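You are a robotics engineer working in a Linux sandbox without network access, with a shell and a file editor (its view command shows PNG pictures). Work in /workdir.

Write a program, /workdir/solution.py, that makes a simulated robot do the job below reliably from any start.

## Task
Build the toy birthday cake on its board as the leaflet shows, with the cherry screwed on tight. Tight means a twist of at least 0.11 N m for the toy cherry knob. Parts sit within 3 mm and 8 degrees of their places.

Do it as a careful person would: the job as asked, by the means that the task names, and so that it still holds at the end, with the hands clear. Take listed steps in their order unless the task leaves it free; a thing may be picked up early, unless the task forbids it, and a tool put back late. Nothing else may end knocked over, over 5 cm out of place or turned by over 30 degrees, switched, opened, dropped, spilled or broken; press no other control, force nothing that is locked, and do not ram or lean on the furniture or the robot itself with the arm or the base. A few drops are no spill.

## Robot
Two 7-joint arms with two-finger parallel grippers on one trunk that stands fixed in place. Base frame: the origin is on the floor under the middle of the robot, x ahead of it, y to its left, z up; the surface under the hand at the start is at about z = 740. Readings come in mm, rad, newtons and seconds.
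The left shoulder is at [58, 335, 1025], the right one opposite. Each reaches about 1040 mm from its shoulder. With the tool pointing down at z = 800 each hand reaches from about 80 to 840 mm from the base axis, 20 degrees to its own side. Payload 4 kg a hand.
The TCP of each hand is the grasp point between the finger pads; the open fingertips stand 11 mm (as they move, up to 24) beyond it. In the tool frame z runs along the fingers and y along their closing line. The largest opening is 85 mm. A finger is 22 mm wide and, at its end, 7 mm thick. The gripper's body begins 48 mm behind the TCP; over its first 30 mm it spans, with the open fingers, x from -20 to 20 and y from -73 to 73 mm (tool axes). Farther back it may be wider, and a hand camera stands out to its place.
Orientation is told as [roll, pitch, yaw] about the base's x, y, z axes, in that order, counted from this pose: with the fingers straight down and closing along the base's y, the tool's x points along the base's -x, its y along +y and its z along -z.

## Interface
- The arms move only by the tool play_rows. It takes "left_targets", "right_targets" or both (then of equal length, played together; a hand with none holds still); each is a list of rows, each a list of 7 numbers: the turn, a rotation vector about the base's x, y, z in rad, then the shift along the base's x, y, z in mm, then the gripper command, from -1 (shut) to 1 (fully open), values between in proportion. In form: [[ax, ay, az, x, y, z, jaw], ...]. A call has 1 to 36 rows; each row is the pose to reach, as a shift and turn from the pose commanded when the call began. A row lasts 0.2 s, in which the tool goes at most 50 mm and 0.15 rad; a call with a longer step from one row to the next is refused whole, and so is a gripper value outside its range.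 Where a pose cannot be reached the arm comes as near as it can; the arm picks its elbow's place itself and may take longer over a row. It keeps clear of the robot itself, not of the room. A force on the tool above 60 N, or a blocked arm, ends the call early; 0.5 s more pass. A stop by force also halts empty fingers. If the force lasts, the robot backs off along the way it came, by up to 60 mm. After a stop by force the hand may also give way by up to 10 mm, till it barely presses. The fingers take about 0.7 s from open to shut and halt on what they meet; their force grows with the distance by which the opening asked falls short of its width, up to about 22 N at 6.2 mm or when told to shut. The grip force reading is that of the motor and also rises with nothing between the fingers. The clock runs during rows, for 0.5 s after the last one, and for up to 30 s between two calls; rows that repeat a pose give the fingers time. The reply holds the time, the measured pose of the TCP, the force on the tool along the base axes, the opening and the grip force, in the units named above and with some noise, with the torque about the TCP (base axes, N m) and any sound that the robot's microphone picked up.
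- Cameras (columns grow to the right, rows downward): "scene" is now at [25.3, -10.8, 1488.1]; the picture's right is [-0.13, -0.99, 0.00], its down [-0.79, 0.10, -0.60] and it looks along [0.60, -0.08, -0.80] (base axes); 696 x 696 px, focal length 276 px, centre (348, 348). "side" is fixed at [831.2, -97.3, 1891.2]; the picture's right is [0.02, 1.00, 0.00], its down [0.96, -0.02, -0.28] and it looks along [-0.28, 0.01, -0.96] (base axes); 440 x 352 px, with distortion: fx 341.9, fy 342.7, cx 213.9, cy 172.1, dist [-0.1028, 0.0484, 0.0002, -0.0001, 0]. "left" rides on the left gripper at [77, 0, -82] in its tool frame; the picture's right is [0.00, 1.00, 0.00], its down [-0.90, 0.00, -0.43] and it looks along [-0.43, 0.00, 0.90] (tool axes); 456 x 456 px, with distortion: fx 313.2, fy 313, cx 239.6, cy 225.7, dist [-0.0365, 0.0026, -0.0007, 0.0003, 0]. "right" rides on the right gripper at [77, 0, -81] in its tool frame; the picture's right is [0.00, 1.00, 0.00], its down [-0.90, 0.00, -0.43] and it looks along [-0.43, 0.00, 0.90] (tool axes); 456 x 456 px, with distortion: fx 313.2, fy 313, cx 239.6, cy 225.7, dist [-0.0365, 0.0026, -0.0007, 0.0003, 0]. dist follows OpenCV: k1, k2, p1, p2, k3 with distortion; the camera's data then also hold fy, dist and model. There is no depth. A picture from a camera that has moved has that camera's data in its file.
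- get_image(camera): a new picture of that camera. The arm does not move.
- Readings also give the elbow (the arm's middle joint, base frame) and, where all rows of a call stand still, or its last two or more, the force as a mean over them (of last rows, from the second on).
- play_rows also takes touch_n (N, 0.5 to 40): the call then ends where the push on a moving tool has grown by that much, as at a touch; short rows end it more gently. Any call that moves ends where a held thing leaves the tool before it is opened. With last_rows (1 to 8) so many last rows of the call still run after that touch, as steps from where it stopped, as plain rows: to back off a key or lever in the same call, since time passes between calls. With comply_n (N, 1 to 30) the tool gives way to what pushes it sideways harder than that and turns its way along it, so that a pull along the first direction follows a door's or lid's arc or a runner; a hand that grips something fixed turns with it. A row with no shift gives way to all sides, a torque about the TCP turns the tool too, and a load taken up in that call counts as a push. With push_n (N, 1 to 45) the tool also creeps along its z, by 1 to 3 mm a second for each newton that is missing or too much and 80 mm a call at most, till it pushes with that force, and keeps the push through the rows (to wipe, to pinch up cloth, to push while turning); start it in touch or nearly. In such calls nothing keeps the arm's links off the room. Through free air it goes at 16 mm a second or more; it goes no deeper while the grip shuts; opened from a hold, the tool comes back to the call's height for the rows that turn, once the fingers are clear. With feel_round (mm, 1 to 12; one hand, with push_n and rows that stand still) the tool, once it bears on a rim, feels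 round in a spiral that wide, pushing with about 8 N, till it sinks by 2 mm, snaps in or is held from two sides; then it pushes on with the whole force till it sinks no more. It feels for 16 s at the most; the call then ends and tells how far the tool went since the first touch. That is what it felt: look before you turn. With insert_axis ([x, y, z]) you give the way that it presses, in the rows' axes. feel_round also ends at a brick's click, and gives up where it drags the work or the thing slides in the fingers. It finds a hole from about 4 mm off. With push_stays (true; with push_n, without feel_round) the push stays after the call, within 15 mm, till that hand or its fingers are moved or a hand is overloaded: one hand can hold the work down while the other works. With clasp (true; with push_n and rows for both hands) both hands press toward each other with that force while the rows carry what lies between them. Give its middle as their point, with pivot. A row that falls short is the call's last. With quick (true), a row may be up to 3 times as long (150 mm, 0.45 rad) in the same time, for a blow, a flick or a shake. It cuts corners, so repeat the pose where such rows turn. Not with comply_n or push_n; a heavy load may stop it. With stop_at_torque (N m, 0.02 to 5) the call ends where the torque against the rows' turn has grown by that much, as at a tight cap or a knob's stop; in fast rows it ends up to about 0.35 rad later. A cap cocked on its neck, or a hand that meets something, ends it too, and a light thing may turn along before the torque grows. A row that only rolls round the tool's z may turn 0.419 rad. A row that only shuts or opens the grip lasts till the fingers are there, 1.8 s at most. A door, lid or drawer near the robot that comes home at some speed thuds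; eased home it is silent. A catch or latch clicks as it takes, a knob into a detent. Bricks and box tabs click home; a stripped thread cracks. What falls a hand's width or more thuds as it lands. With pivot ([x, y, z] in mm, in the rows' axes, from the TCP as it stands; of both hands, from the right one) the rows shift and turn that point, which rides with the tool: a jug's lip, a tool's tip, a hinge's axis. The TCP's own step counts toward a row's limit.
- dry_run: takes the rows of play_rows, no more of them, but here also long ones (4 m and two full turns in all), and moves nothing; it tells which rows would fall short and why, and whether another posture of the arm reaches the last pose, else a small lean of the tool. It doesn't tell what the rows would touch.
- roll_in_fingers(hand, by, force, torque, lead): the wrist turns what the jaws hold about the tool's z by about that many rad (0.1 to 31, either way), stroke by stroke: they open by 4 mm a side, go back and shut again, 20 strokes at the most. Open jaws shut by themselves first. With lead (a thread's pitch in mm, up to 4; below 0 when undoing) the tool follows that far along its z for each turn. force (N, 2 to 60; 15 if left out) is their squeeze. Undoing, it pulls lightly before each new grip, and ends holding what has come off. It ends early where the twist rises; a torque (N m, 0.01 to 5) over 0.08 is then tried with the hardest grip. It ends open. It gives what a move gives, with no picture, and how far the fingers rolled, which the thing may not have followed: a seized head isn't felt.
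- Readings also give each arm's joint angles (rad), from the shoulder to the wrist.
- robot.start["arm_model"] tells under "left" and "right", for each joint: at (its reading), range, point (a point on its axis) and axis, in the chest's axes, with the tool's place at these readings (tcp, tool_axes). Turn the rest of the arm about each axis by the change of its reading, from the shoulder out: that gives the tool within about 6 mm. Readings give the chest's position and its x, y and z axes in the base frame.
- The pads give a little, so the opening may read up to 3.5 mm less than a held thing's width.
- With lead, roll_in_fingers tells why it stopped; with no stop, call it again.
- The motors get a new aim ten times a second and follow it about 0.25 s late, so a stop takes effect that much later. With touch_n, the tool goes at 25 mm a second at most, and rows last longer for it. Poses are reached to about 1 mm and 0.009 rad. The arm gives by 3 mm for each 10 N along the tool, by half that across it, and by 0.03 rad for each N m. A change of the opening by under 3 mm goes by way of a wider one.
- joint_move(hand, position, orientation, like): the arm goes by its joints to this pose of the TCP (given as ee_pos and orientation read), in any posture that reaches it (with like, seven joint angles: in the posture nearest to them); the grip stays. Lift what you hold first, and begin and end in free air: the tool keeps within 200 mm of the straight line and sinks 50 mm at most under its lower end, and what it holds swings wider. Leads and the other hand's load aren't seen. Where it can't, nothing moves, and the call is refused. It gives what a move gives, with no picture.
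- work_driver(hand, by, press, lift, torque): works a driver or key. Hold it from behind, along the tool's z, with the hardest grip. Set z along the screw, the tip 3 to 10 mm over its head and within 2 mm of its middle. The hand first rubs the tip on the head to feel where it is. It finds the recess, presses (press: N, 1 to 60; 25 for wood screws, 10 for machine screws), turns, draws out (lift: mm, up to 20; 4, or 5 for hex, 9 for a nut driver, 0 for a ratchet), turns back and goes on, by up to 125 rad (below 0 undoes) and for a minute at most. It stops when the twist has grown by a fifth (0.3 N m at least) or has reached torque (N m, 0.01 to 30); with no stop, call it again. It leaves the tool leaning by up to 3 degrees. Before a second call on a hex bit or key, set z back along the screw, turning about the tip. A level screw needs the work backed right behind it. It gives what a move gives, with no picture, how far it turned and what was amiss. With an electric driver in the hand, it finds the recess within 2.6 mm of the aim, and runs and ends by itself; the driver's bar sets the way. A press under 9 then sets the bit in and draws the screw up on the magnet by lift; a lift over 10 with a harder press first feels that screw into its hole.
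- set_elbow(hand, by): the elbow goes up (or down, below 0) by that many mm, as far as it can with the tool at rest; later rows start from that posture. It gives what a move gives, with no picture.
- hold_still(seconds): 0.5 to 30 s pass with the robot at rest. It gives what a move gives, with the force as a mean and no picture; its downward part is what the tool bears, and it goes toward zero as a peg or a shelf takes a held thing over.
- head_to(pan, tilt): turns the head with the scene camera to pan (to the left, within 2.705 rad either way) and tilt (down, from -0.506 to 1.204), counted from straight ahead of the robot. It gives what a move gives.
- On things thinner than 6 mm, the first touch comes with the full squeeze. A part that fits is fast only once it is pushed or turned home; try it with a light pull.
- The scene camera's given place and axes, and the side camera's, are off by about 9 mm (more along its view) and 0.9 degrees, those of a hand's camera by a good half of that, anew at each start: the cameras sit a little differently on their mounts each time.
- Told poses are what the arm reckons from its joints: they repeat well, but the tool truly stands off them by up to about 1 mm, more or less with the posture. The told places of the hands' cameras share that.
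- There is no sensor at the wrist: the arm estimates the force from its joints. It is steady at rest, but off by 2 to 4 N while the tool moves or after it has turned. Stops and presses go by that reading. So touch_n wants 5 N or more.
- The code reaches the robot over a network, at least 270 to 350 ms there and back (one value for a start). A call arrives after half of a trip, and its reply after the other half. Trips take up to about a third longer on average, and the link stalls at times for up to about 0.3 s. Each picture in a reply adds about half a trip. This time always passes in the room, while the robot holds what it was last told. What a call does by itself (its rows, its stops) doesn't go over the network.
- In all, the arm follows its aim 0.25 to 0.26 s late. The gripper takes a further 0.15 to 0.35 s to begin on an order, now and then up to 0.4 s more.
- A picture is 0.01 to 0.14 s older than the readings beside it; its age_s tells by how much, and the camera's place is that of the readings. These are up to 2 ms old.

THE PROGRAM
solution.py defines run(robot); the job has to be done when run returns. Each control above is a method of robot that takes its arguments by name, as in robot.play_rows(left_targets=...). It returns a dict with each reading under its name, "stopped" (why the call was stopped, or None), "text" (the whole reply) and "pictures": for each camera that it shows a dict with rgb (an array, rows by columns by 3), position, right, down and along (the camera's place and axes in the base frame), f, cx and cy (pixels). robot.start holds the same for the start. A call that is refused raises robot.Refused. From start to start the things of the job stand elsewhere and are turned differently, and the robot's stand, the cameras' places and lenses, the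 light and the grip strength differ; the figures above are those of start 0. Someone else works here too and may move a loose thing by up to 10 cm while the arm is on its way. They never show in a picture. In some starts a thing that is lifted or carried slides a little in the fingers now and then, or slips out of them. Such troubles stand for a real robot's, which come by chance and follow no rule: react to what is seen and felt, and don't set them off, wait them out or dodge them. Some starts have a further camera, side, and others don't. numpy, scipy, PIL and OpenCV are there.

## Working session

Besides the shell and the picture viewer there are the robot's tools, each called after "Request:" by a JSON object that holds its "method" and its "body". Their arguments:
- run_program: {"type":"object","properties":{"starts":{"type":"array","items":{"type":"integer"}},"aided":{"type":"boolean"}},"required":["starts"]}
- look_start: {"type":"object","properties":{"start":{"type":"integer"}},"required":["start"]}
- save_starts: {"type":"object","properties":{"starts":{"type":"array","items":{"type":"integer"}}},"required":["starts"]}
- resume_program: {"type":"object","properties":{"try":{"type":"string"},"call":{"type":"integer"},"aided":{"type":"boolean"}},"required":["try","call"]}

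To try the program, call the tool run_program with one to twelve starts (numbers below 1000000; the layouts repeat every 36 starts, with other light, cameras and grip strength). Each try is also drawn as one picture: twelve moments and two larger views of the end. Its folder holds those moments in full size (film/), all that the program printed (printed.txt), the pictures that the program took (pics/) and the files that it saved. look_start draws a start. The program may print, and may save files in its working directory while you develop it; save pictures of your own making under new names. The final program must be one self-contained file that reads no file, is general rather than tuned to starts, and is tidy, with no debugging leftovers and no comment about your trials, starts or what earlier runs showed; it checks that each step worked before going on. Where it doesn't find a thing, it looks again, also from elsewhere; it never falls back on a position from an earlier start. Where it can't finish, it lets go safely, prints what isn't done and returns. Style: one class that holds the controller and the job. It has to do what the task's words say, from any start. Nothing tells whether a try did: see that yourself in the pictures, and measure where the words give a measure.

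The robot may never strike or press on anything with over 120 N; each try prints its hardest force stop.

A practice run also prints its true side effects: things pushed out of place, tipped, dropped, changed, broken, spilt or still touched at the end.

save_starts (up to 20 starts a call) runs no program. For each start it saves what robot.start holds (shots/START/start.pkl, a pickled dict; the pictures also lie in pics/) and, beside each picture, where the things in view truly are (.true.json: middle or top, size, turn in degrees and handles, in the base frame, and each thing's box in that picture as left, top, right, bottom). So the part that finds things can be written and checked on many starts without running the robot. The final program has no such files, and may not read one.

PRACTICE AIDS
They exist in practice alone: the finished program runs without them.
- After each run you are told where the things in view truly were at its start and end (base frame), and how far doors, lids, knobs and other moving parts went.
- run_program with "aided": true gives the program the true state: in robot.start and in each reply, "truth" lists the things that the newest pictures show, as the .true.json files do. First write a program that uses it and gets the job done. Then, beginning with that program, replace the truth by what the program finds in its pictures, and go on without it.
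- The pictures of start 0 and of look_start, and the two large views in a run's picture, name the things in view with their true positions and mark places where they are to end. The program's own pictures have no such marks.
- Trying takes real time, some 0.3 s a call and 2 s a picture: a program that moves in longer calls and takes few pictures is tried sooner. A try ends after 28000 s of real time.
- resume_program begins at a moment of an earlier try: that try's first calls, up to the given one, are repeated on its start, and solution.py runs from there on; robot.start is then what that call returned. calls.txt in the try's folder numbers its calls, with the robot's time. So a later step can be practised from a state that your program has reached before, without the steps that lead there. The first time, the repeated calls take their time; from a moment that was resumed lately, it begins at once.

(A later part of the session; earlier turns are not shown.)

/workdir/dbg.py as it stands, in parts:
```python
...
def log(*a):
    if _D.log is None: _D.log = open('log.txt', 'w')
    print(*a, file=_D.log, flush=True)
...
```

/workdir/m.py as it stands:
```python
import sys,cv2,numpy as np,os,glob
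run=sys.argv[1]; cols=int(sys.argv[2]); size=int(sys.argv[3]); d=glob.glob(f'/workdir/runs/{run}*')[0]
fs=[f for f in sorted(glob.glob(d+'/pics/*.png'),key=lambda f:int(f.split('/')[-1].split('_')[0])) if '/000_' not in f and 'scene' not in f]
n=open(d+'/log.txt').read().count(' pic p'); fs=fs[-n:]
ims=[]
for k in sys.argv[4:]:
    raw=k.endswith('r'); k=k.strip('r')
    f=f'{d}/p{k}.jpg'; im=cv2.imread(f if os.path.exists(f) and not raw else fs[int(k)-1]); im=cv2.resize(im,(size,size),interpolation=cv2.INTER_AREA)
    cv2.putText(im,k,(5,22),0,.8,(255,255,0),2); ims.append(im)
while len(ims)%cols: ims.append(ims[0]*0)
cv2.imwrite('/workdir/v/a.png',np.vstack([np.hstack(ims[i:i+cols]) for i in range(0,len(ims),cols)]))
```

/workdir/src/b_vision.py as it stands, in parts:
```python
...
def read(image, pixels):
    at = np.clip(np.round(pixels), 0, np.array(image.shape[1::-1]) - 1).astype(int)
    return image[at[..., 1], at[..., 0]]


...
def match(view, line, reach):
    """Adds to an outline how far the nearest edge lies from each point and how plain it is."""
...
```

```bash
cd /workdir; awk '/^===== berry 958/,/^===== berry 1025/' runs/021_start16/log.txt | cut -c1-210
```

```text
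===== berry 958.8
      state 16 wall 1656 cpu 48
  plan 0.1 (direct 0.1) ('left', 0) -7 [553.7 387.7 739.7] pick 0.0 
      . 964.5 l 17 [552.1 387.2 889.7] e [-0.4 -1.1 -0.1] F [ 0.9 -0.6 -0.6] Tz -0.3 gap 84.8 f 0.1
      . 966.6 l 6 [552.1 387.2 830.6] e [-0.5  0.3 -0.2] F [-0.4 -0.8 -0.6] Tz -0.05 gap 84.8 f 0.1
      pic p63 left 84.8
  confirm p63 sup 0.90 bel 0.89 seen 1.00 [0.4 0.1 0. ]
      . 969.3 l 2 [552.4 387.3 830.6] e [ 0.5 -0.  -0.1] F [ 0.5 -0.5 -0.2] Tz -0.05 gap 36.4 f 0.0
      . 972.2 l 10 [552.4 387.3 780.6] e [-0.  -0.1 -0.6] F [-0.5 -0.3 -0.5] Tz -0.07 gap 36.4 f 0.1 8
      . 974.2 l 2 [552.4 387.3 780.4] e [ 0.1 -0.1 -0.3] F [-1.4 -0.5 -0.2] Tz -0.13 gap 21.6 f 24.1
      . 976.5 l 7 [552.4 387.3 830.6] e [-0.3 -0.1 -0.2] F [-0.7 -0.6  0.2] Tz -0.05 gap 21.6 f 23.9
  setting 0.1
      . 982.0 l 21 [573.4 -23.2 959.7] e [-0.3 -0.1 -0.2] F [-0.4  0.8  0.2] Tz -0.14 gap 21.6 f 23.9
      . 984.1 l 6 [573.4 -23.2 863.9] e [ 0.2 -0.2  0.3] F [-1.3 -0.5  0.1] Tz -0.05 gap 21.6 f 24.1
      pic p64 left 21.6
  hold p64 0.86 [ 0.7 -0.   0. ] -0.0 0.87 [-0.   0.   1.2] -3.7 
  board p64 sup 0.62 seen 0.58 [ 0.2  0.1 -0. ] sup 0.62 seen 0.58 [ 0.2  0.1 -0. ]
  host sup 0.52 seen 0.14 [ 0.5 -0.3  0.3]
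      . 986.6 l 3 [573.8 -23.5 849.8] e [ 0.6 -0.3 -0.1] F [-0.8 -0.2  1.3] Tz -0.04 gap 21.6 f 24.1
      . 988.4 l 6 [573.8 -23.5 832.8] e [-0.4  0.8 11. ] F [-1.6 -0.2 -0.3] Tz 0.04 gap 21.6 f 24.5 7 >> stopped in row 5 (left hand): the force on the tool changed by as much as was asked; the commanded p
      . 991.7 l 4 [573.8 -23.5 832.8] e [ 1.4 -0.7  9.6] F [ 0.8  0.3 -1. ] Tz -0.3 gap 21.6 f 23.8 12 >> stopped in row 4 (left hand): the force on the tool changed by as much as was asked; the commanded p
  left 11.2 SNAG [0. 0.]
      . 994.3 l 2 [572.7 -22.8 847. ] e [-0.7  1.3  0.7] F [ 1.2  2.1 -0.9] Tz -0.13 gap 21.6 f 24.4
      . 996.1 l 5 [572.7 -22.8 832.8] e [-0.6  0.4 11.9] F [0.4 0.4 1.4] Tz 0.02 gap 21.6 f 23.7 7 >> stopped in row 4 (left hand): the force on the tool changed by as much as was asked; the commanded p
      . 999.5 l 4 [572.7 -22.8 832.8] e [ 3.4 -1.9  9.4] F [ 0.2 -0.2  0.1] Tz -0.11 gap 21.6 f 24.0 12 >> stopped in row 4 (left hand): the force on the tool changed by as much as was asked; the commanded p
  left 10.4 SNAG [1.3 0. ]
      . 1002.2 l 2 [571.6 -22.1 846.2] e [0.1 0.  0. ] F [-0.1 -0.6 -0.6] Tz -0.1 gap 21.6 f 23.9
      . 1003.9 l 5 [571.6 -22.1 832.8] e [-0.8  0.  10.9] F [ 0.9 -1.1  0.7] Tz 0.03 gap 21.6 f 24.2 7 >> stopped in row 4 (left hand): the force on the tool changed by as much as was asked; the commanded p
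      . 1006.8 l 4 [571.6 -22.1 832.8] e [ 2.6 -1.7  8.6] F [0.5 0.3 9.7] Tz -0.18 gap 21.6 f 23.8 12
  left 9.6 SNAG [2.6 0. ]
      . 1008.3 l 3 [570.5 -21.5 845.4] e [ 0.7  0.2 -0.3] F [-0.7  0.6 -0.4] Tz -0.22 gap 21.6 f 23.9
      . 1010.1 l 5 [570.5 -21.5 832.8] e [ 0.3 -0.   8.3] F [-0.6 -1.1 -0.3] Tz 0.19 gap 21.6 f 23.5 7 >> stopped in row 5 (left hand): the force on the tool changed by as much as was asked; the commanded p
      . 1013.0 l 3 [570.5 -21.5 832.8] e [ 1.7 -0.6  7.2] F [0.9 0.1 8.2] Tz 0.02 gap 21.6 f 24.1 12
  left 8.2 SNAG [3.9 0. ]
      . 1014.4 l 3 [569.3 -20.8 844. ] e [ 0.2 -0.2  0.1] F [0.  0.2 0.4] Tz 0.04 gap 21.6 f 24.0
      . 1016.2 l 4 [569.3 -20.8 832.8] e [0.2 0.3 6.8] F [ 0.3 -0.1  0.3] Tz -0.03 gap 21.6 f 23.6 7 >> stopped in row 4 (left hand): the force on the tool changed by as much as was asked; the commanded p
      . 1019.0 l 3 [569.3 -20.8 832.8] e [ 1.3 -0.5  5.5] F [-1.   1.8  8.1] Tz 0.0 gap 21.6 f 23.8 12
  left 6.5 SNAG [5.2 0. ]
      . 1020.0 l 1 [569.3 -20.8 834.8] e [ 1.4 -0.7  3.6] F [0.5 1.2 5. ] Tz 0.05 gap 21.6 f 23.7
      . 1022.0 l 2 [569.3 -20.8 834.8] e [ 1.2 -0.6  3.6] F [0.1 1.8 0.5] Tz 0.01 gap 30.4 f 0.1
      . 1023.7 l 4 [569.3 -20.9 884.8] e [0.4 0.  0.3] F [-0.2  0.7 -0.2] Tz 0.11 gap 30.8 f 0.0
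      . 1025.5 l 2 [569.4 -20.9 884.9] e [ 0.2 -0.1 -0. ] F [-0.5  1.5 -0.8] Tz -0.08 gap 85.2 f 0.1
      pic p65 left 85.2
  seated p65 sup 0.79 bel 0.79 seen 0.65 [-0.1 -0.1  0. ] lean 0.0 | sup 0.81 bel 0.81 seen 0.65 [-0.4 -0.3  0.9] lean 1.3 |
===== berry 1025.5
```

```bash
cd /workdir; for d in runs/021*; do echo $d; awk '/^===== berry/{p=1} p' $d/log.txt | grep -E "=====|plan|confirm|hold|host|left |seated" | grep -v " pic " | sed -E 's/\(direct [^)]*\)//; s/ +/ /g; s/=====/\n/; s/bel [0-9.]+ //g; s/seen [0-9.]+ //g; s/pick [0-9.]+//' | awk '/confirm|plan/{next} {printf "%s", $0} /seated/{print ""}' | cut -c1-330; done 2>&1 | head -70
```

```text
runs/021_start10
 berry 953.5 hold p60 0.74 [-0. -0. 0.] 0.1 0.83 [ 2.3 -0. -1.6] -2.3  host sup 0.62 [-0.2 -0.1 0.4] left 0.9 [0. 0.] seated p61 sup 0.76 [-0.1 -0.3 0. ] lean 0.0 | sup 0.90 [0.5 0.1 4.3] lean 3.0 |
 berry 995.7 hold p63 0.78 [-0.2 -0.2 0. ] 0.1 0.80 [ 0. -0.2 -0.4] 1.4  host sup 0.54 [0. 0. 0.3] left 0.6 [0. 0.] seated p64 sup 0.84 [ 0.5 -0.8 0. ] lean 0.0 | sup 0.87 [-0.4 -0.3 3. ] lean 1.2 |
 berry 1040.6 hold p66 0.77 [-0.1 0.1 0. ] 0.0 0.85 [-0.1 0.1 1.1] 5.8  host sup 0.84 [1.1 0.5 0.2] . 1079.1 l 6 [ 616.5 -107.1 833.5] e [-0.4 -0.6 10.9] F [ 0.3 -0.8 -1.6] Tz -0.07 gap 21.6 f 39.2 7 >> stopped in row 5 (left hand): the force on the tool changed by as much as was asked; the commanded p left 1.9 [0. 0.] seated p6
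 candle 1116.8 hold p72 0.77 [-0.3 -0.1 -0. ] -0.1 0.76 [-0.1 -0.1 -0.5] -0.2  host sup 0.57 [ 0.3 -0.3 0.4] left 0.5 [0. 0.] seated p73 sup 0.92 [-0.2 -0.2 0. ] lean 0.0 | sup 0.91 [ 0.1 -0.6 1.6] lean 0.4 |
 candle 1159.9 hold p75 0.75 [-0.5 0. -0.1] -0.2 0.76 [-0.4 0. -0.2] -0.5  host sup 0.93 [0.4 0.7 0.3] left 0.8 [0. 0.] seated p76 sup 0.88 [0.4 0.1 0. ] lean 0.0 | sup 0.88 [ 0.3 -0. 1.7] lean 0.8 |
 candle 1194.2 hold p78 0.74 [-0. -0.2 -0. ] -0.1 0.73 [ 0.1 -0.2 -0.4] -0.1  host sup 0.90 [-0.2 -0.3 0.3] left 0.6 [0. 0.] seated p79 sup 0.83 [ 0. -0.4 0. ] lean 0.0 | sup 0.86 [ 0.2 -0.7 1.7] lean 0.4 |
 swing left [ 330. 450. 1050.] [-0.3 0.2 0. ] None
runs/021_start11
 berry 889.4 hold p58 0.75 [ 0.1 -0. 0.1] 0.1 0.83 [-0. -0.1 0.1] 2.1  host sup 0.57 [ 0.7 -1. 0.4] left 1.2 [0. 0.] seated p59 sup 0.87 [-0.3 -0. 0. ] lean 0.0 | sup 0.85 [0.1 0. 1.1] lean 0.7 |
 berry 924.6 hold p61 0.86 [-0.6 0.1 -0. ] 0.0 0.90 [ 0. 0.1 -0.3] -4.3  host sup 0.71 [ 1. -0.5 0.5] . 960.1 l 6 [571.4 -22.3 834.1] e [-0.5 0.2 10.7] F [-1. 0.1 0.1] Tz 0.06 gap 22.4 f 42.4 7 >> stopped in row 5 (left hand): the force on the tool changed by as much as was asked; the commanded p . 963.3 l 4 [571.4 -22.3 834.1] 
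 berry 993.1 hold p67 0.86 [-0.5 -0.1 -0. ] 0.1 0.91 [ 0.2 -0. 0.9] -11.9  host sup 0.59 [-0.4 -0.2 0.5] left 1.0 [0. 0.] seated p68 sup 0.82 [-0.4 0.7 0. ] lean 0.0 | sup 0.84 [-0.5 -0.1 2.4] lean 1.0 |
 candle 1039.5 hold p70 0.73 [-0.2 0.1 -0. ] -0.2 0.75 [ 0.1 0.1 -0.7] -0.4  host sup 0.49 [0.6 0.5 0.5] left 1.1 [0. 0.] seated p71 sup 0.90 [ 0.1 -0.2 0. ] lean 0.0 | sup 0.88 [ 0.3 -0.5 1.2] lean 0.4 |
 candle 1081.5 hold p73 0.74 [-0.2 -0.1 -0. ] -0.1 0.75 [-0.2 -0.1 -0.1] -0.5  host sup 0.89 [0.4 0.4 0.4] left 1.1 [0. 0.] seated p74 sup 0.86 [ 0.6 -0.2 0. ] lean 0.0 | sup 0.87 [ 0.2 -0.3 1.4] lean 0.6 |
 candle 1117.3 hold p76 0.68 [ 0.1 -0. -0. ] -0.1 0.67 [ 0.2 -0.1 0.1] -0.5  host sup 0.77 [-0.3 0.6 0.4] left 1.3 [0. 0.] seated p77 sup 0.93 [0.1 0.2 0. ] lean 0.0 | sup 0.92 [0.1 0.3 0.2] lean 0.1 |
runs/021_start12
 berry 941.6 hold p60 0.70 [ 0.2 -0.1 0. ] 0.1 0.77 [ 0.4 -0.2 -0.2] 2.0  host sup 0.49 [-0.5 -0.7 0.5] left 1.6 [0. 0.] seated p61 sup 0.75 [-0. 0.2 0. ] lean 0.0 | sup 0.93 [1.2 0.5 5.1] lean 3.2 |
 berry 982.8 . 1010.7 r 15 [574.1 -23.3 959.9] e [-125.3 173.7 -12.5] F [0.1 0.9 0.2] Tz -0.22 gap 8.8 f 0.1 >> stopped in row 7 (right hand): the held thing left the tool; the commanded pose is now the measured  hold p67 0.74 [-0.2 -0.1 -0. ] -0.0 0.81 [ 0.2 -0. 0.3] -5.7  host sup 0.73 [ 1.3 -1. 0.5] left 11.0 SNAG [0. 0.] lef
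 hold p73 0.58 [-0.7 0.1 -0.1] -0.0 0.76 [ 0. 0.2 -1.1] -4.7 SLIPPED host sup 0.69 [ 1.3 -1.1 0.5] left 12.0 SNAG [0. 0.] left 1.6 [1.3 0. ] seated p74 sup 0.51 [-0.4 0.2 0. ] lean 0.0 | sup 0.93 [ 0.2 -0.2 8.6] lean 2.0 |
 berry 1170.6 hold p79 0.66 [-0.4 0. -0. ] -0.0 0.76 [-2.2 -0. 3.4] -9.3  host sup 0.60 [ 0.9 -0. 0.5] left 1.1 [0. 0.] seated p80 sup 0.61 [ 0.4 -0.1 0. ] lean 0.0 | sup 0.96 [0.3 0.9 8.2] lean 1.3 |
 candle 1212.8 hold p82 0.77 [-0. 0.1 -0.1] -0.2 0.78 [ 0.2 0.1 -0.5] -0.5  host sup 0.54 [ 0.8 -0.9 0.6] . 1247.8 l 6 [621.3 4.3 849.8] e [-0.1 0.1 11.3] F [0.8 0.4 0.4] Tz -0.1 gap 12.9 f 21.8 7 >> stopped in row 5 (left hand): the force on the tool changed by as much as was asked; the commanded p left 1.0 [0. 0.] seated p83 s
 candle 1257.6 hold p85 0.79 [ 0.5 -0. -0. ] -0.2 0.80 [ 0.2 -0. 0.6] -0.8  host sup 0.67 [ 0.2 -0.1 0.5] left 1.1 [0. 0.] seated p86 sup 0.72 [ 0. 0.1 -0. ] lean 0.0 | sup 0.78 [-0.9 -0.4 -0.9] lean 0.6 |
 candle 1293.9 hold p88 0.66 [ 0.2 0.1 -0. ] -0.1 0.67 [0.2 0.2 1.7] -3.9  host sup 0.75 [-0.5 -0. 0.5] left 0.8 [0. 0.] seated p89 sup 0.76 [0.4 0.5 0. ] lean 0.0 | sup 0.82 [0.8 0.1 1.6] lean 0.3 |
 swing left [ 330. 450. 1050.] [-0.1 0. 0.4] None
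runs/021_start14
 berry 878.1 hold p71 0.63 [-0. -0.1 -0. ] 0.0 0.73 [ 0. -0.1 0. ] 7.5  host sup 0.54 [-0.5 0.4 0.1] left 0.8 [0. 0.] seated p72 sup 0.73 [-0.6 -0. 0. ] lean 0.0 | sup 0.73 [-0.8 0.4 0. ] lean 0.9 |
 berry 1009.7 hold p74 0.82 [-0.2 -0.1 -0. ] -0.0 0.82 [ 0.1 -0.1 -0.4] -0.3  host sup 0.56 [ 0.8 -0.5 0.2] . 1036.8 l 6 [573.6 -23.3 833.3] e [ 0.6 0. 12.1] F [ 1.2 0.6 -0.2] Tz -0.1 gap 21.4 f 22.6 7 >> stopped in row 5 (left hand): the force on the tool changed by as much as was asked; the commanded p . 1040.1 l 5 [573.6 -23.
 hold p80 0.61 [ 0.2 -0.2 -0. ] -0.0 0.72 [-2.7 -0.3 4.7] -7.2  host sup 0.79 [ 1. -0.9 0.2] left 12.6 SNAG [0. 0.] left 1.2 [1.3 0. ] seated p81 sup 0.73 [-0.4 0.1 0. ] lean 0.0 | sup 0.78 [ 0.3 -0.4 2.1] lean 0.6 |
 berry 1125.0 hold p83 0.77 [-0.2 -0. 0. ] 0.0 0.78 [-0.5 0. 0.4] -1.2  host sup 0.74 [-0.6 0.6 0.1] left 0.3 [0. 0.] seated p84 sup 0.81 [ 0.2 -0.1 -0. ] lean 0.0 | sup 0.81 [-0. -0.2 -1. ] lean 1.0 |
 candle 1160.5 hold p86 0.73 [ 0.3 0.2 -0. ] -0.2 0.73 [ 0.5 0.2 -0.4] -0.4  host sup 0.67 [-0.5 -0. 0.2] . 1196.1 l 6 [620.2 4.3 850.3] e [ 0.4 0.8 11. ] F [-0.5 0. 0. ] Tz -0.03 gap 12.5 f 22.5 7 >> stopped in row 6 (left hand): the force on the tool changed by as much as was asked; the commanded p . 1199.3 l 4 [620.2 4.3 850.
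 candle 1211.2 hold p89 0.75 [-0.1 0.2 -0. ] 0.0 0.76 [ 0.1 0.2 -0.3] 0.2  host sup 0.76 [-0.1 0.2 0.3] left 1.7 [0. 0.] seated p90 sup 0.82 [-0.1 0.1 -0. ] lean 0.0 | sup 0.84 [-1. -0.2 -2.1] lean 0.1 |
 candle 1247.8 hold p92 0.60 [-0.1 0. -0. ] -0.0 0.59 [-0.1 0. -0.1] -0.2  host sup 0.56 [ 0. -0.6 0.3] left 0.7 [0. 0.] seated p93 sup 0.76 [-0.3 0.3 0. ] lean 0.0 | sup 0.81 [0.1 0. 2.3] lean 0.4 |
runs/021_start16
 berry 912.7 hold p61 0.77 [-0. -0.1 0.1] 0.1 0.84 [-0.2 -0.1 0.2] 2.2  host sup 0.76 [-0.2 -0.2 0.1] . 948.5 l 6 [665.6 -24.2 832. ] e [ 0.1 0.4 10.3] F [ 0.4 -0.5 0.2] Tz 0.04 gap 22.0 f 23.8 7 >> stopped in row 6 (left hand): the force on the tool changed by as much as was asked; the commanded p left 1.2 [0. 0.] seated p62 su
 berry 958.8 hold p64 0.86 [ 0.7 -0. 0. ] -0.0 0.87 [-0. 0. 1.2] -3.7  host sup 0.52 [ 0.5 -0.3 0.3] . 988.4 l 6 [573.8 -23.5 832.8] e [-0.4 0.8 11. ] F [-1.6 -0.2 -0.3] Tz 0.04 gap 21.6 f 24.5 7 >> stopped in row 5 (left hand): the force on the tool changed by as much as was asked; the commanded p . 991.7 l 4 [573.8 -23.5 832.8
 berry 1025.5 hold p67 0.84 [ 0.8 -0. 0.1] 0.1 0.90 [ 0.8 -0.1 0.2] 2.2  host sup 0.78 [ 0.1 -0.2 0.3] . 1055.0 l 6 [ 620.4 -104.4 832.8] e [-0.3 0. 10.5] F [-0.8 0.5 0.3] Tz 0.11 gap 22.0 f 23.8 7 >> stopped in row 5 (left hand): the force on the tool changed by as much as was asked; the commanded p . 1058.2 l 4 [ 620.4 -104.4 
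 candle 1069.5 hold p70 0.70 [ 0. 0.3 -0.1] -0.1 0.72 [ 0.9 0.2 -1.6] 0.2  host sup 0.68 [-0.2 -0.2 0.3] . 1097.8 l 6 [620.1 4.8 849.7] e [ 0.2 0.6 11.5] F [ 0.1 0.2 -1.4] Tz 0.1 gap 12.4 f 23.9 7 >> stopped in row 5 (left hand): the force on the tool changed by as much as was asked; the commanded p left 0.7 [0. 0.] seated p71 s
 candle 1107.8 hold p73 0.77 [-0.3 0. -0.1] -0.0 0.78 [ 0.3 0. -0.6] 0.5  host sup 0.94 [0.4 0.5 0.2] left 1.1 [0. 0.] seated p74 sup 0.89 [ 0.6 -0.5 0. ] lean 0.0 | sup 0.89 [ 0.4 -0.6 1.2] lean 0.7 |
 candle 1141.5 hold p76 0.71 [0. 0.1 0. ] 0.1 0.71 [ 0. 0. -0.3] 0.1  host sup 0.81 [-0.8 0. 0.2] left 0.9 [0. 0.] seated p77 sup 0.90 [ 0.3 -0. 0. ] lean 0.0 | sup 0.90 [0. 0.3 0.9] lean 0.2 |
runs/021_start7
 berry 866.0 hold p58 0.75 [-0.2 -0.1 0. ] 0.0 0.81 [ 0.2 -0.2 0.5] -5.4  host sup 0.77 [-0.5 0. 0.6] left 1.0 [0. 0.] seated p59 sup 0.80 [-0.2 -0.2 0. ] lean 0.0 | sup 0.80 [0.1 0.3 2.4] lean 0.9 |
 berry 908.6 hold p61 0.81 [-0.4 -0.2 -0. ] 0.0 0.88 [ 0.1 -0.2 0.2] -5.2  host sup 0.45 [-0.9 0.3 0.5] left 0.8 [0. 0.] seated p62 sup 0.77 [-0.9 0.1 0. ] lean 0.0 | sup 0.89 [-0.6 -0.3 6.3] lean 4.0 |
 berry 943.7 hold p64 0.92 [-1.5 -0.1 -0. ] -0.0 0.92 [-1.5 -0.1 0. ] -0.4  hold p66 0.74 [ 0.2 -0.1 -0. ] -0.0 0.74 [ 0.2 -0.2 -0. ] -0.7  host sup 0.74 [-0.1 0.5 0.6] left 12.7 SNAG [0. 0.] left 0.9 [1.3 0. ] seated p67 sup 0.57 [-0. -0.4 0. ] lean 0.0 | sup 0.95 [0. 0.5 8.5] lean 2.1 |
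 candle 1045.5 hold p72 0.76 [-0.5 -0.1 -0.1] -0.1 0.76 [ 0.2 -0.1 -1.5] 0.2  host sup 0.70 [-0.5 -0. 0.5] left 0.6 [0. 0.] seated p73 sup 0.92 [0. 0.3 0. ] lean 0.0 | sup 0.89 [0. 1.4 4.6] lean 2.4 |
 candle 1086.0 hold p75 0.75 [-0. -0. -0.] -0.1 0.76 [ 0.2 -0. -0.6] -0.1  host sup 0.55 [0.2 0.6 0.6] left 1.0 [0. 0.] seated p76 sup 0.78 [-0.8 -0.1 0. ] lean 0.0 | sup 0.82 [-2.4 -0.7 2.7] lean 2.5 |
 candle 1123.1 hold p78 0.66 [ 0. 0.1 -0. ] -0.1 0.65 [-0.1 0.1 0.5] -0.5  host sup 0.63 [-0.3 -0.9 0.6] left 0.7 [0. 0.] seated p79 sup 0.80 [-0.1 -0.1 -0. ] lean 0.0 | sup 0.84 [-0. 0.5 -0.1] lean 0.7 |
runs/021_start8
 berry 985.1 hold p58 0.76 [-0.2 -0.2 -0. ] -0.0 0.76 [-0.2 -0.3 -0. ] -0.8  host sup 0.53 [-0.7 -0.9 0.4] left 1.1 [0. 0.] seated p59 sup 0.60 [0.4 0.4 0. ] lean 0.0 | sup 0.96 [0.2 0.4 9.8] lean 1.9 |
 berry 1030.2 swing left [ 583.8 507.2 1020. ] [ 0.3 -0.1 0. ] None hold p61 0.77 [ 0.6 -0. 0. ] -0.0 0.79 [ 0.2 -0. 1.8] -8.4  host sup 0.65 [-0.3 -0.6 0.4] left 0.6 [0. 0.] seated p62 sup 0.80 [-0.4 0.6 0. ] lean 0.0 | sup 0.96 [ 1.2 -0.9 6.1] lean 1.5 |
 berry 1076.6 hold p64 0.77 [-0.4 0. -0. ] 0.0 0.85 [ 0.1 -0.1 0.9] -11.1  host sup 0.69 [0. 0.1 0.3] left 0.5 [0. 0.] seated p65 sup 0.86 [-0.5 0.8 0. ] lean 0.0 | sup 0.91 [-0.3 -0.4 4.2] lean 1.6 |
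 candle 1110.9 hold p67 0.64 [ 0.1 -0.1 0. ] -0.1 0.67 [-0. -0.1 0.1] -0.6  host sup 0.88 [-0.2 -0.3 0.4] left 0.7 [0. 0.] seated p68 sup 0.75 [-0. 0. 0.] lean 0.0 | sup 0.87 [0.2 1.3 3.7] lean 1.3 |
 candle 1151.2 hold p70 0.75 [ 0.7 -0.2 0. ] -0.1 0.75 [ 0.8 -0.2 0. ] -0.3  host sup 0.54 [-0. -0.2 0.4] left 1.4 [0. 0.] seated p71 sup 0.78 [ 0.2 0.2 -0. ] lean 0.0 | sup 0.81 [-0.5 -0.4 -1.4] lean 0.3 |
 candle 1185.4 hold p73 0.69 [ 0.4 -0. 0. ] -0.1 0.72 [-0.3 -0.1 1. ] -0.9  host sup 0.89 [-0.4 0. 0.5] left 0.5 [0. 0.] seated p74 sup 0.74 [-0. 0.7 0. ] lean 0.0 | sup 0.72 [ 0. 0.5 -1.5] lean 1.1 |
runs/021_start9
 berry 894.9 hold p60 0.64 [-0.6 -0.1 -0. ] 0.1 0.74 [ 0.7 -0.1 -1.6] 4.0  host sup 0.64 [0.1 0.2 0.7] left 0.9 [0. 0.] seated p61 sup 0.81 [-0.5 -0.2 0. ] lean 0.0 | sup 0.83 [-0.4 0.6 2.1] lean 2.2 |
 berry 937.1 hold p63 0.75 [ 0.3 0.1 -0. ] -0.0 0.76 [0.1 0.1 0.5] -1.4  host sup 0.75 [ 0.2 -0.3 0.7] . 972.5 l 6 [573.1 -73. 833.2] e [-0.2 -0.2 11.5] F [-0.5 0.2 -0.3] Tz -0.01 gap 22.1 f 35.3 7 >> stopped in row 5 (left hand): the force on the tool changed by as much as was asked; the commanded p . 975.6 l 4 [573.1 -73. 833.
 berry 987.0 hold p66 0.61 [-0. 0.2 0. ] -0.1 0.81 [0.1 0. 0.6] 5.4 SLIPPED host sup 0.85 [ 0.5 -0.1 0.5] left 1.8 [0. 0.] seated p67 sup 0.73 [0.8 0.1 0. ] lean 0.0 | sup 0.94 [-0.6 -0.6 13.4] lean 1.4 |
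 candle 1040.4 hold p69 0.67 [-0.8 0. -0.1] -0.1 0.67 [ 0.1 0. -1.3] -0.1  host sup 0.88 [-0.5 -0.6 0.5] left 1.5 [0. 0.] seated p70 sup 0.75 [-0. -0.3 0. ] lean 0.0 | sup 0.89 [0.1 1. 5.2] lean 1.9 |
 candle 1081.5 hold p72 0.69 [ 0.8 0.1 -0. ] -0.1 0.70 [ 1.1 0.2 -0.4] -0.5  host sup 0.66 [1. 0.7 0.4] left 12.5 SNAG [0. 0.] left 0.6 [1.3 0. ] seated p73 sup 0.64 [-0.1 0.4 -0. ] lean 0.0 | sup 0.70 [-0.8 -0.4 -1.8] lean 0.3 |
 candle 1132.0 hold p75 0.53 [ 0. -0.1 0. ] 0.0 0.60 [ 0.1 -0.1 0.4] -1.2  host sup 0.87 [-0.5 0.5 0.4] left 1.6 [0. 0.] seated p76 sup 0.84 [0.5 0.6 0. ] lean 0.0 | sup 0.83 [0.5 0.3 0.4] lean 0.5 |
```

```bash
cd /workdir; for d in runs/021_start{7,8,11}; do awk '/^===== berry/{p=1} p' $d/log.txt | grep -B1 -A1 -E "^  left [0-9.]+  " | grep -v "^--" | sed -E 's/^ +\. [0-9.]+ . [0-9]+ \[[^]]*\]//; s/Tz.*gap/gap/' | cut -c1-70 | paste - - - ; done
```

```text
 e [0.2 0.3 0. ] F [-1.8  0.9 -0.7] gap 21.6 f 39.0 7	  left 1.0  [0. 0.]	 e [0.3 0.3 1.6] F [-2.6  1.1  2.5] gap 21.6 f 39.1
 e [ 0.2  0.3 -0.2] F [ 1.3 -0.8 -1.7] gap 22.1 f 39.0 7	  left 0.8  [0. 0.]	 e [ 0.3 -0.   1.3] F [ 0.  -0.1  0.3] gap 22.1 f 39.0
 e [ 0.1  0.3 -0.1] F [ 0.5 -1.1  1.6] gap 22.3 f 39.1 7	  left 0.9  [1.3 0. ]	 e [0.1 0.3 1.8] F [-0.3 -1.8  4.5] gap 22.3 f 39.0
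 e [-0.1  0.2 -0.4] F [-2.8  0.  -2.2] gap 12.9 f 38.9 7	  left 0.6  [0. 0.]	 e [-0.  0.  1.] F [-3.1  1.   0.6] gap 12.9 f 38.9
 e [-0.5 -0.5  0. ] F [-0.2 -0.1 -1.7] gap 12.9 f 38.7 7	  left 1.0  [0. 0.]	 e [-0.3 -0.6  1.8] F [-0.6  1.7  1.4] gap 12.9 f 38.4
 e [-0.1  0.2 -0.3] F [ 0.2 -0.1 -0.8] gap 12.9 f 39.0 7	  left 0.7  [0. 0.]	 e [0.1 0.4 1.6] F [-0.7 -0.3  2.5] gap 12.9 f 38.6
 e [0.1 0.4 0.1] F [-0.3 -1.  -0.2] gap 21.6 f 43.2 7	  left 1.1  [0. 0.]	 e [0.5 0.3 1.2] F [-0.5 -1.5  1. ] gap 21.6 f 42.8
 e [-0.3 -0.2 -0.4] F [1.5 2.  0.4] gap 22.3 f 42.7 7	  left 0.6  [0. 0.]	 e [ 0.1 -0.4  1.6] F [-1.2  2.5  3.2] gap 22.3 f 42.6
 e [-0.3 -0.2 -0.5] F [0.3 0.2 0.3] gap 22.1 f 42.8 7	  left 0.5  [0. 0.]	 e [-0.1 -0.3  1.5] F [0.3 1.  1.2] gap 22.1 f 42.8
 e [-0.  -0.2 -0.3] F [-0.1 -0.3 -0.3] gap 12.8 f 43.4 7	  left 0.7  [0. 0.]	 e [ 0.3 -0.2  1.7] F [-1.2  0.6  2.2] gap 12.8 f 43.4
 e [-0.3 -0.2  0.4] F [ 0.   1.2 -0.1] gap 12.8 f 43.1 7	  left 1.4  [0. 0.]	 e [-0.2 -0.3  1.5] F [-0.9  0.7  1.3] gap 12.8 f 42.5
 e [-0.3  0.4 -0.5] F [-0.2  1.4 -0.8] gap 12.8 f 42.2 7	  left 0.5  [0. 0.]	 e [-0.1  0.3  1.1] F [-1.9 -0.2  1.6] gap 12.8 f 43.1
 e [-0.3  0.4  0.2] F [ 1.   0.3 -0.1] gap 22.4 f 42.4 7	  left 1.2  [0. 0.]	 e [0.1 0.3 1.5] F [ 0.3 -0.1  1. ] gap 22.4 f 42.6
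 e [ 0.2 -0.3  0.6] F [ 0.6 -2.6  1. ] gap 22.4 f 43.1 7	  left 1.6  [1.3 0. ]	 e [ 0.4 -0.4  1.3] F [-0.6 -2.6  2.8] gap 22.4 f 42.7
 e [-0.1  0.2 -0. ] F [-0.9  0.6 -0.2] gap 22.4 f 43.0 7	  left 1.0  [0. 0.]	 e [0.2 0.3 1.6] F [-1.5  0.2  3.1] gap 22.4 f 43.1
 e [-0.  -0.8  0.1] F [ 0.8 -1.8  0.8] gap 12.8 f 42.5 7	  left 1.1  [0. 0.]	 e [-0.  -0.7  2.1] F [-0.1 -1.3  3.6] gap 12.8 f 42.6
 e [-0.  -0.   0.1] F [-1.   0.9  1.4] gap 12.8 f 42.6 7	  left 1.1  [0. 0.]	 e [-0.  -0.2  1.5] F [-1.3  1.   4. ] gap 12.8 f 42.7
 e [0.1 0.3 0.3] F [0.3 0.  0.4] gap 12.8 f 43.1 7	  left 1.3  [0. 0.]	 e [0.1 0.3 2.3] F [-0.5 -0.7  2.9] gap 12.8 f 43.1
```

```bash
cd /workdir; python3 m.py 021_start16 3 456 64 65 68r 71r 74r 77r
```

```text
(no output)
```

View /workdir/v/a.png

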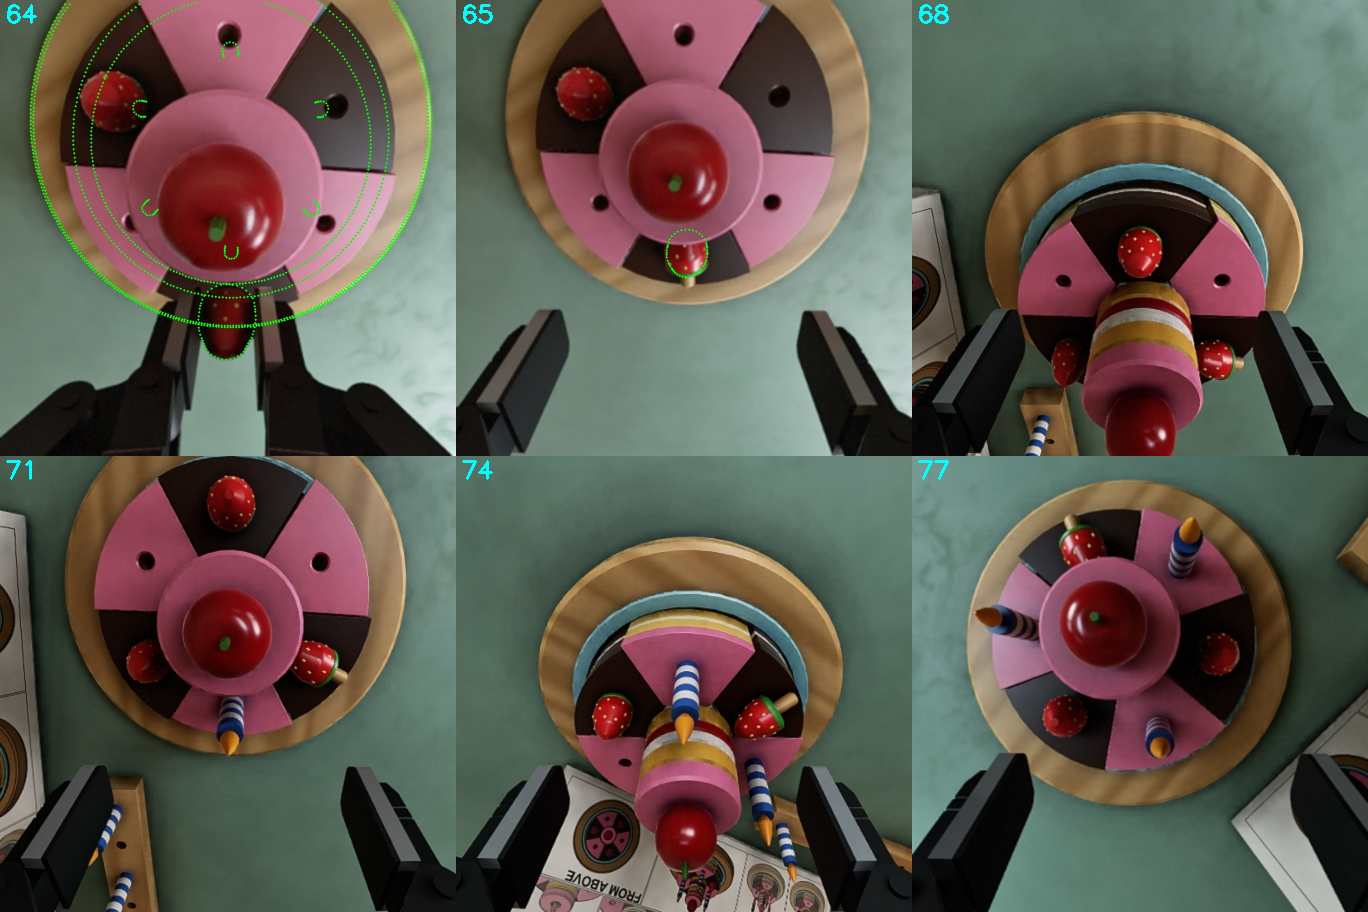

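```bash
cd /workdir; cat > snags.py <<'EOF'
import re,sys,glob,numpy as np
np.set_printoptions(precision=1,suppress=True)
vec=lambda s:np.array([float(x) for x in s.split()])
for d in sorted(sum([glob.glob('runs/%s*'%a) for a in sys.argv[1:]],[])):
    L=open(d+'/log.txt').read().split('\n'); name='';tries=[];moves=[]
    for l in L:
        if l.startswith('====='): name=l.split()[1]
        m=re.match(r' +\. [\d.]+ (.) (\d+) \[(.*?)\] e \[(.*?)\] F \[(.*?)\] Tz \S+ gap (\S+) f (\S+) ?(\d*)(.*)',l)
        if m and m.group(8) in('5','6','7','12','10'): moves.append((vec(m.group(3)),vec(m.group(4)),vec(m.group(5)),'stopped' in l,float(m.group(7))))
        elif m: moves=[]
        m=re.match(r'  left (\S+) (SNAG)? \[(.*?)\]',l)
        if m:
            off=vec(m.group(3))
            if not off.any(): tries=[]
            tries.append((float(m.group(1)),off,moves)); moves=[]
            if (not m.group(2) or len(tries)==5) and len(tries)>1:
                ax=(tries[1][2][0][0]-tries[0][2][0][0])[:2]; ax/=np.linalg.norm(ax); A=np.array([ax,[-ax[1],ax[0]]])
                print(d[5:8],d[14:],name[:6],'f%d'%tries[0][2][0][4],' | '.join('%s:'%(t[1])+' '.join('(%.1f,%.1f,%.1f)%s'%(*(A@mv[1][:2]),mv[1][2]+1,'' if mv[3] else 'n') for mv in t[2]) for t in tries[:5]))
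EOF
python3 snags.py 013 02 | cut -c1-260
```

```text
013 1 chocol f38 [0. 0.]:(0.1,-0.6,10.0) (0.3,-0.5,9.9) | [1.3 0. ]:(0.0,-0.5,1.8)n
013 1 berry f35 [0. 0.]:(0.2,-0.6,12.0) (-0.5,-0.5,11.8) | [1.3 0. ]:(1.0,-0.1,13.8) (-2.0,-0.7,3.1)n
013 1 berry f34 [0. 0.]:(-0.7,-0.7,13.6) (-0.4,-0.7,14.5) | [1.3 0. ]:(0.9,1.2,16.7) (0.4,1.2,16.3) | [-1.3  0. ]:(-1.3,-0.4,7.7) (-1.4,-0.6,7.4)n | [-2.6  0. ]:(1.3,-0.3,4.9)n | [-3.9  0. ]:(1.8,0.1,5.6) (1.2,0.1,4.3)n
013 1 berry f35 [0. 0.]:(-0.4,0.2,15.9) (-0.7,0.5,14.8) | [1.3 0. ]:(0.7,-0.2,14.7) (-2.7,0.6,12.5) | [2.6 0. ]:(-0.2,0.6,11.2) (-2.2,-0.2,7.6)n | [3.9 0. ]:(-0.4,0.2,5.8)n | [5.2 0. ]:(0.7,-1.1,5.8) (-0.4,0.6,4.5)n
013 1 berry f42 [0. 0.]:(-0.5,0.6,4.8)n | [1.3 0. ]:(-0.4,0.7,4.8)n | [-1.3  0. ]:(-0.6,0.4,4.7)n | [0.  1.3]:(-0.3,0.3,4.9) (-0.2,0.3,4.9)n | [ 0.  -1.3]:(-0.2,0.2,4.8) (-0.1,-0.0,4.6)n
013 1 candle f35 [0. 0.]:(0.4,0.8,11.9) (0.4,0.1,12.0) | [1.3 0. ]:(-0.4,0.3,11.4) (-0.4,-0.1,2.2)n
013 22 pink f38 [0. 0.]:(0.1,-0.2,9.8) (-0.2,-0.6,9.9) | [1.3 0. ]:(-1.0,-0.1,9.5) (-0.3,-0.3,9.9) | [-1.3  0. ]:(0.7,0.2,10.3) (0.7,0.3,10.6) | [0.  1.3]:(-0.2,0.8,12.1) (0.3,0.3,11.3) | [ 0.  -1.3]:(-0.1,0.0,0.9)n
013 3 chocol f23 [0. 0.]:(-0.4,0.2,7.6) (0.0,0.3,7.5)n | [1.3 0. ]:(-0.4,-0.0,8.0) (0.3,-0.3,7.5)n | [-1.3  0. ]:(1.3,-0.0,1.6)n
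013 4 chocol f32 [0. 0.]:(0.8,-0.2,10.2) (0.4,0.7,10.0)n | [1.3 0. ]:(-0.2,0.7,9.8) (-0.4,0.6,9.6) | [-1.3  0. ]:(1.7,0.2,9.7) (1.4,0.4,10.4)n | [0.  1.3]:(-1.6,-1.1,11.9) (0.2,0.1,1.2)n
013 4 berry f31 [0. 0.]:(-0.0,-0.7,11.2) (-0.8,-0.4,10.0) | [1.3 0. ]:(-2.0,-1.3,2.6)n
013 5 chocol f30 [0. 0.]:(0.4,-0.0,11.5) (0.3,0.0,11.5) | [1.3 0. ]:(-0.5,-0.3,11.3) (-0.5,-0.4,11.3) | [-1.3  0. ]:(0.5,0.4,11.3) (0.4,0.3,11.3) | [0.  1.3]:(0.1,-0.4,11.4) (-0.1,-0.3,11.4) | [ 0.  -1.3]:(-0.4,0.2,11.3) (-0.5,0.4,11.3)
013 5 chocol f29 [0. 0.]:(-0.4,0.5,11.4) (-0.3,0.4,11.4) | [1.3 0. ]:(0.0,-0.1,11.5) (-0.4,0.2,11.2) | [-1.3  0. ]:(0.2,-0.4,11.4) (-0.2,0.3,11.3) | [0.  1.3]:(0.5,-0.3,11.4) (0.3,-0.2,11.3) | [ 0.  -1.3]:(-0.1,0.6,11.4) (-0.2,0.1,11.3)
013 5 chocol f30 [0. 0.]:(-1.1,-0.6,11.4) (-0.2,0.3,11.4) | [1.3 0. ]:(0.3,-0.6,11.3) (0.1,-0.5,11.3) | [-1.3  0. ]:(0.4,0.2,11.4) (0.0,0.2,11.4) | [0.  1.3]:(-0.5,0.0,11.2) (-0.5,-0.3,11.2) | [ 0.  -1.3]:(-0.2,-0.2,11.1) (-0.3,-0.1,11.1)
013 5 chocol f30 [0. 0.]:(-1.1,-0.6,11.4) (-0.2,0.3,11.4) | [1.3 0. ]:(0.3,-0.6,11.3) (0.1,-0.5,11.3) | [-1.3  0. ]:(0.4,0.2,11.4) (0.0,0.2,11.4) | [0.  1.3]:(-0.5,0.0,11.2) (-0.5,-0.3,11.2) | [ 0.  -1.3]:(-0.2,-0.2,11.1) (-0.3,-0.1,11.1)
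013 5 chocol f30 [0. 0.]:(0.0,-0.5,11.6) (-2.3,-0.3,9.7)n | [1.3 0. ]:(-0.4,-0.1,9.5) (2.1,-1.2,2.7)n
013 5 chocol f30 [0. 0.]:(0.3,-0.4,11.5) (-0.2,-0.7,11.5) | [1.3 0. ]:(-0.5,0.3,11.4) (-0.3,0.2,11.2) | [-1.3  0. ]:(0.3,0.2,11.4) (0.2,0.2,11.3) | [0.  1.3]:(0.3,-0.2,11.1) (0.6,-0.4,11.0) | [ 0.  -1.3]:(-0.2,0.1,11.2) (-0.1,0.0,11.1)
013 5 chocol f30 [0. 0.]:(-0.0,0.5,11.6) (0.2,0.1,11.5) | [1.3 0. ]:(0.0,0.0,11.4) (-0.3,0.0,11.4) | [-1.3  0. ]:(-0.4,-0.1,11.3) (-0.1,-0.4,11.4) | [0.  1.3]:(-0.0,0.3,11.5) (-0.2,0.1,11.5) | [ 0.  -1.3]:(0.6,0.6,11.5) (0.6,0.8,11.4)
013 5 chocol f30 [0. 0.]:(-0.0,0.5,11.6) (0.2,0.1,11.5) | [1.3 0. ]:(0.0,0.0,11.4) (-0.3,0.0,11.4) | [-1.3  0. ]:(-0.4,-0.1,11.3) (-0.1,-0.4,11.4) | [0.  1.3]:(-0.0,0.3,11.5) (-0.2,0.1,11.5) | [ 0.  -1.3]:(0.6,0.6,11.5) (0.6,0.8,11.4)
013 5 pink f29 [0. 0.]:(-0.8,0.2,38.1) (-4.0,-0.1,32.5) | [1.3 0. ]:(-1.6,-0.6,32.9) (-1.8,-0.5,31.7) | [-1.3  0. ]:(-0.1,0.7,31.6) (0.1,-0.0,30.7) | [-2.6  0. ]:(-0.1,0.0,30.0) (0.9,1.8,23.4) | [-3.9  0. ]:(-0.4,-0.6,21.3) (-2.3,-0.4,19.8)
013 5 pink f29 [0. 0.]:(1.0,0.1,35.6) (1.2,-0.4,33.8) | [1.3 0. ]:(-0.3,0.2,33.4) (1.9,-1.0,30.3) | [2.6 0. ]:(0.8,-0.3,28.4) (1.6,-0.2,26.7) | [3.9 0. ]:(-0.6,0.7,27.3) (1.6,-0.7,24.7) | [5.2 0. ]:(1.9,0.0,23.4) (2.8,-0.6,20.3)
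013 5 pink f30 [0. 0.]:(0.4,0.2,36.1) (1.4,-0.0,33.8) | [1.3 0. ]:(-0.7,-0.2,33.1) (4.5,-0.7,19.7) | [2.6 0. ]:(1.5,-0.1,20.9) (1.5,0.1,20.4) | [1.3 1.3]:(0.7,1.2,21.4) (2.3,-0.6,19.4) | [ 1.3 -1.3]:(2.4,0.6,18.3) (2.0,0.4,18.5)
013 5 pink f30 [0. 0.]:(2.4,1.2,32.6) (2.6,0.2,32.4) | [1.3 0. ]:(-0.3,1.1,33.9) (1.4,-0.3,32.8) | [2.6 0. ]:(0.4,0.3,32.4) (0.2,0.3,32.3) | [1.3 1.3]:(1.6,0.3,31.7) (1.0,-0.3,32.1) | [ 1.3 -1.3]:(0.4,0.1,33.6) (0.7,0.9,33.0)
013 5 pink f29 [0. 0.]:(2.0,1.2,43.6) (2.0,0.7,44.0) | [1.3 0. ]:(-0.3,0.3,45.1) (0.6,-0.5,44.4) | [-1.3  0. ]:(1.3,-0.1,46.1) (3.3,0.9,43.7) | [0.  1.3]:(1.0,-0.7,45.3) (2.4,-0.2,43.2) | [1.3 1.3]:(1.1,-0.2,43.3) (0.8,0.0,43.5)
013 5 pink f29 [0. 0.]:(0.5,-0.2,35.4) (0.6,-0.4,31.5) | [1.3 0. ]:(0.1,-0.6,31.2) (-1.1,-0.3,30.7) | [2.6 0. ]:(0.6,0.2,30.0) (0.8,-0.1,27.3) | [3.9 0. ]:(3.0,1.2,22.0) (3.1,1.1,21.6) | [5.2 0. ]:(1.6,1.2,21.6) (1.5,0.9,21.7)
013 5 pink f29 [0. 0.]:(0.5,0.1,36.7) (1.0,0.2,33.8) | [1.3 0. ]:(-0.5,-0.9,32.9) (3.4,2.9,22.5) | [2.6 0. ]:(0.8,-0.4,26.0) (1.3,1.0,24.7) | [1.3 1.3]:(-1.3,-1.3,29.2) (2.9,1.5,22.5) | [ 1.3 -1.3]:(1.7,-0.5,26.6) (1.5,0.2,26.2)
013 6 chocol f21 [0. 0.]:(-0.0,-0.7,8.7) (-0.1,-0.5,8.4)n | [1.3 0. ]:(-0.4,0.5,10.1) (-0.2,0.5,9.7) | [-1.3  0. ]:(0.9,-0.4,1.9)n
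013 6 chocol f21 [0. 0.]:(-0.2,-0.2,8.6) (-0.7,-0.4,8.2) | [1.3 0. ]:(-1.5,-0.8,1.7)n
013 6 pink f21 [0. 0.]:(-0.1,0.1,10.2) (0.1,-0.0,9.9) | [1.3 0. ]:(-0.6,0.2,10.0) (-0.7,-0.0,9.6) | [-1.3  0. ]:(0.7,0.6,1.3)n
020 6 candle f23 [0. 0.]:(-0.7,0.3,11.6) (0.1,-0.6,11.2) | [1.3 0. ]:(-0.5,0.3,0.9)n
020 6 candle f24 [0. 0.]:(0.3,0.2,9.9) (-0.4,0.4,9.5)n | [1.3 0. ]:(-0.2,-0.1,9.5) (0.0,0.6,8.9)n | [2.6 0. ]:(0.8,-0.1,9.1) (-0.6,0.5,8.8)n | [1.3 1.3]:(-0.6,-0.4,8.9) (-0.3,0.6,8.8)n | [ 1.3 -1.3]:(-0.1,0.8,9.1) (0.1,1.0,8.8)n
021 11 berry f42 [0. 0.]:(0.5,0.1,11.7) (-0.1,0.4,11.6) | [1.3 0. ]:(-0.3,0.1,1.6)n
021 12 berry f21 [0. 0.]:(0.6,-0.3,12.4) (-0.9,-0.2,10.7) | [1.3 0. ]:(-0.5,0.2,1.4)n
021 12 berry f21 [0. 0.]:(0.3,-0.3,14.0) (-1.2,-0.3,11.2) | [1.3 0. ]:(1.8,-0.2,7.9) (0.5,0.3,1.6)n
021 14 berry f22 [0. 0.]:(-0.5,-0.3,13.1) (-0.8,-0.1,12.7) | [1.3 0. ]:(0.2,-0.4,1.1)n
021 14 berry f22 [0. 0.]:(0.1,0.1,13.1) (-0.2,0.1,12.6) | [1.3 0. ]:(1.5,-0.5,1.2)n
021 14 candle f22 [0. 0.]:(0.8,-0.4,12.0) (-0.5,0.0,11.3) | [1.3 0. ]:(-0.7,0.2,1.8)n
021 16 chocol f24 [0. 0.]:(0.2,0.0,10.0) (-0.3,0.1,9.8)n | [1.3 0. ]:(-0.8,-0.1,10.0) (-0.4,0.0,1.3)n
021 16 pink f24 [0. 0.]:(-0.2,0.3,9.4) (-0.3,0.3,9.4) | [1.3 0. ]:(-0.7,0.1,1.8)n
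021 16 berry f24 [0. 0.]:(0.8,-0.5,12.0) (-1.6,-0.2,10.6) | [1.3 0. ]:(0.7,-0.0,12.9) (-3.9,-0.2,10.4) | [2.6 0. ]:(0.7,0.4,11.9) (-3.1,0.0,9.6)n | [3.9 0. ]:(-0.3,-0.2,9.3) (-1.8,-0.4,8.2)n | [5.2 0. ]:(-0.0,-0.4,7.8) (-1.4,-0.3,6.5)n
021 16 berry f23 [0. 0.]:(0.0,0.3,11.5) (-0.2,0.1,11.0) | [1.3 0. ]:(-0.1,0.2,1.2)n
021 7 berry f38 [0. 0.]:(0.7,-0.2,12.6) (0.6,-0.1,12.6) | [1.3 0. ]:(-0.3,0.1,0.9)n
021 8 chocol f42 [0. 0.]:(-0.5,0.4,8.8) (-0.6,0.5,8.8)n | [1.3 0. ]:(-0.5,0.5,8.6) (-0.3,0.2,8.5)n | [-1.3  0. ]:(1.0,-0.7,9.6) (0.7,-1.1,9.9)n | [0.  1.3]:(0.1,-0.4,8.6) (0.2,-0.1,0.5)n
021 8 pink f42 [0. 0.]:(0.0,-0.4,9.6) (0.1,-0.3,9.7) | [1.3 0. ]:(-0.3,-0.3,10.6) (-0.4,-0.2,10.5) | [-1.3  0. ]:(1.0,-0.6,2.2)n
021 8 pink f42 [0. 0.]:(0.1,-0.2,9.7) (-0.1,-0.1,9.5) | [1.3 0. ]:(-0.3,-0.4,10.6) (-0.3,-0.5,10.1)n | [-1.3  0. ]:(0.7,-0.2,0.6)n
021 9 berry f35 [0. 0.]:(0.1,0.3,12.5) (-0.4,0.5,12.0) | [1.3 0. ]:(-0.8,0.3,2.0)n
021 9 candle f36 [0. 0.]:(0.2,0.1,13.0) (0.4,-0.0,12.4) | [1.3 0. ]:(-0.2,0.1,0.6)n
```

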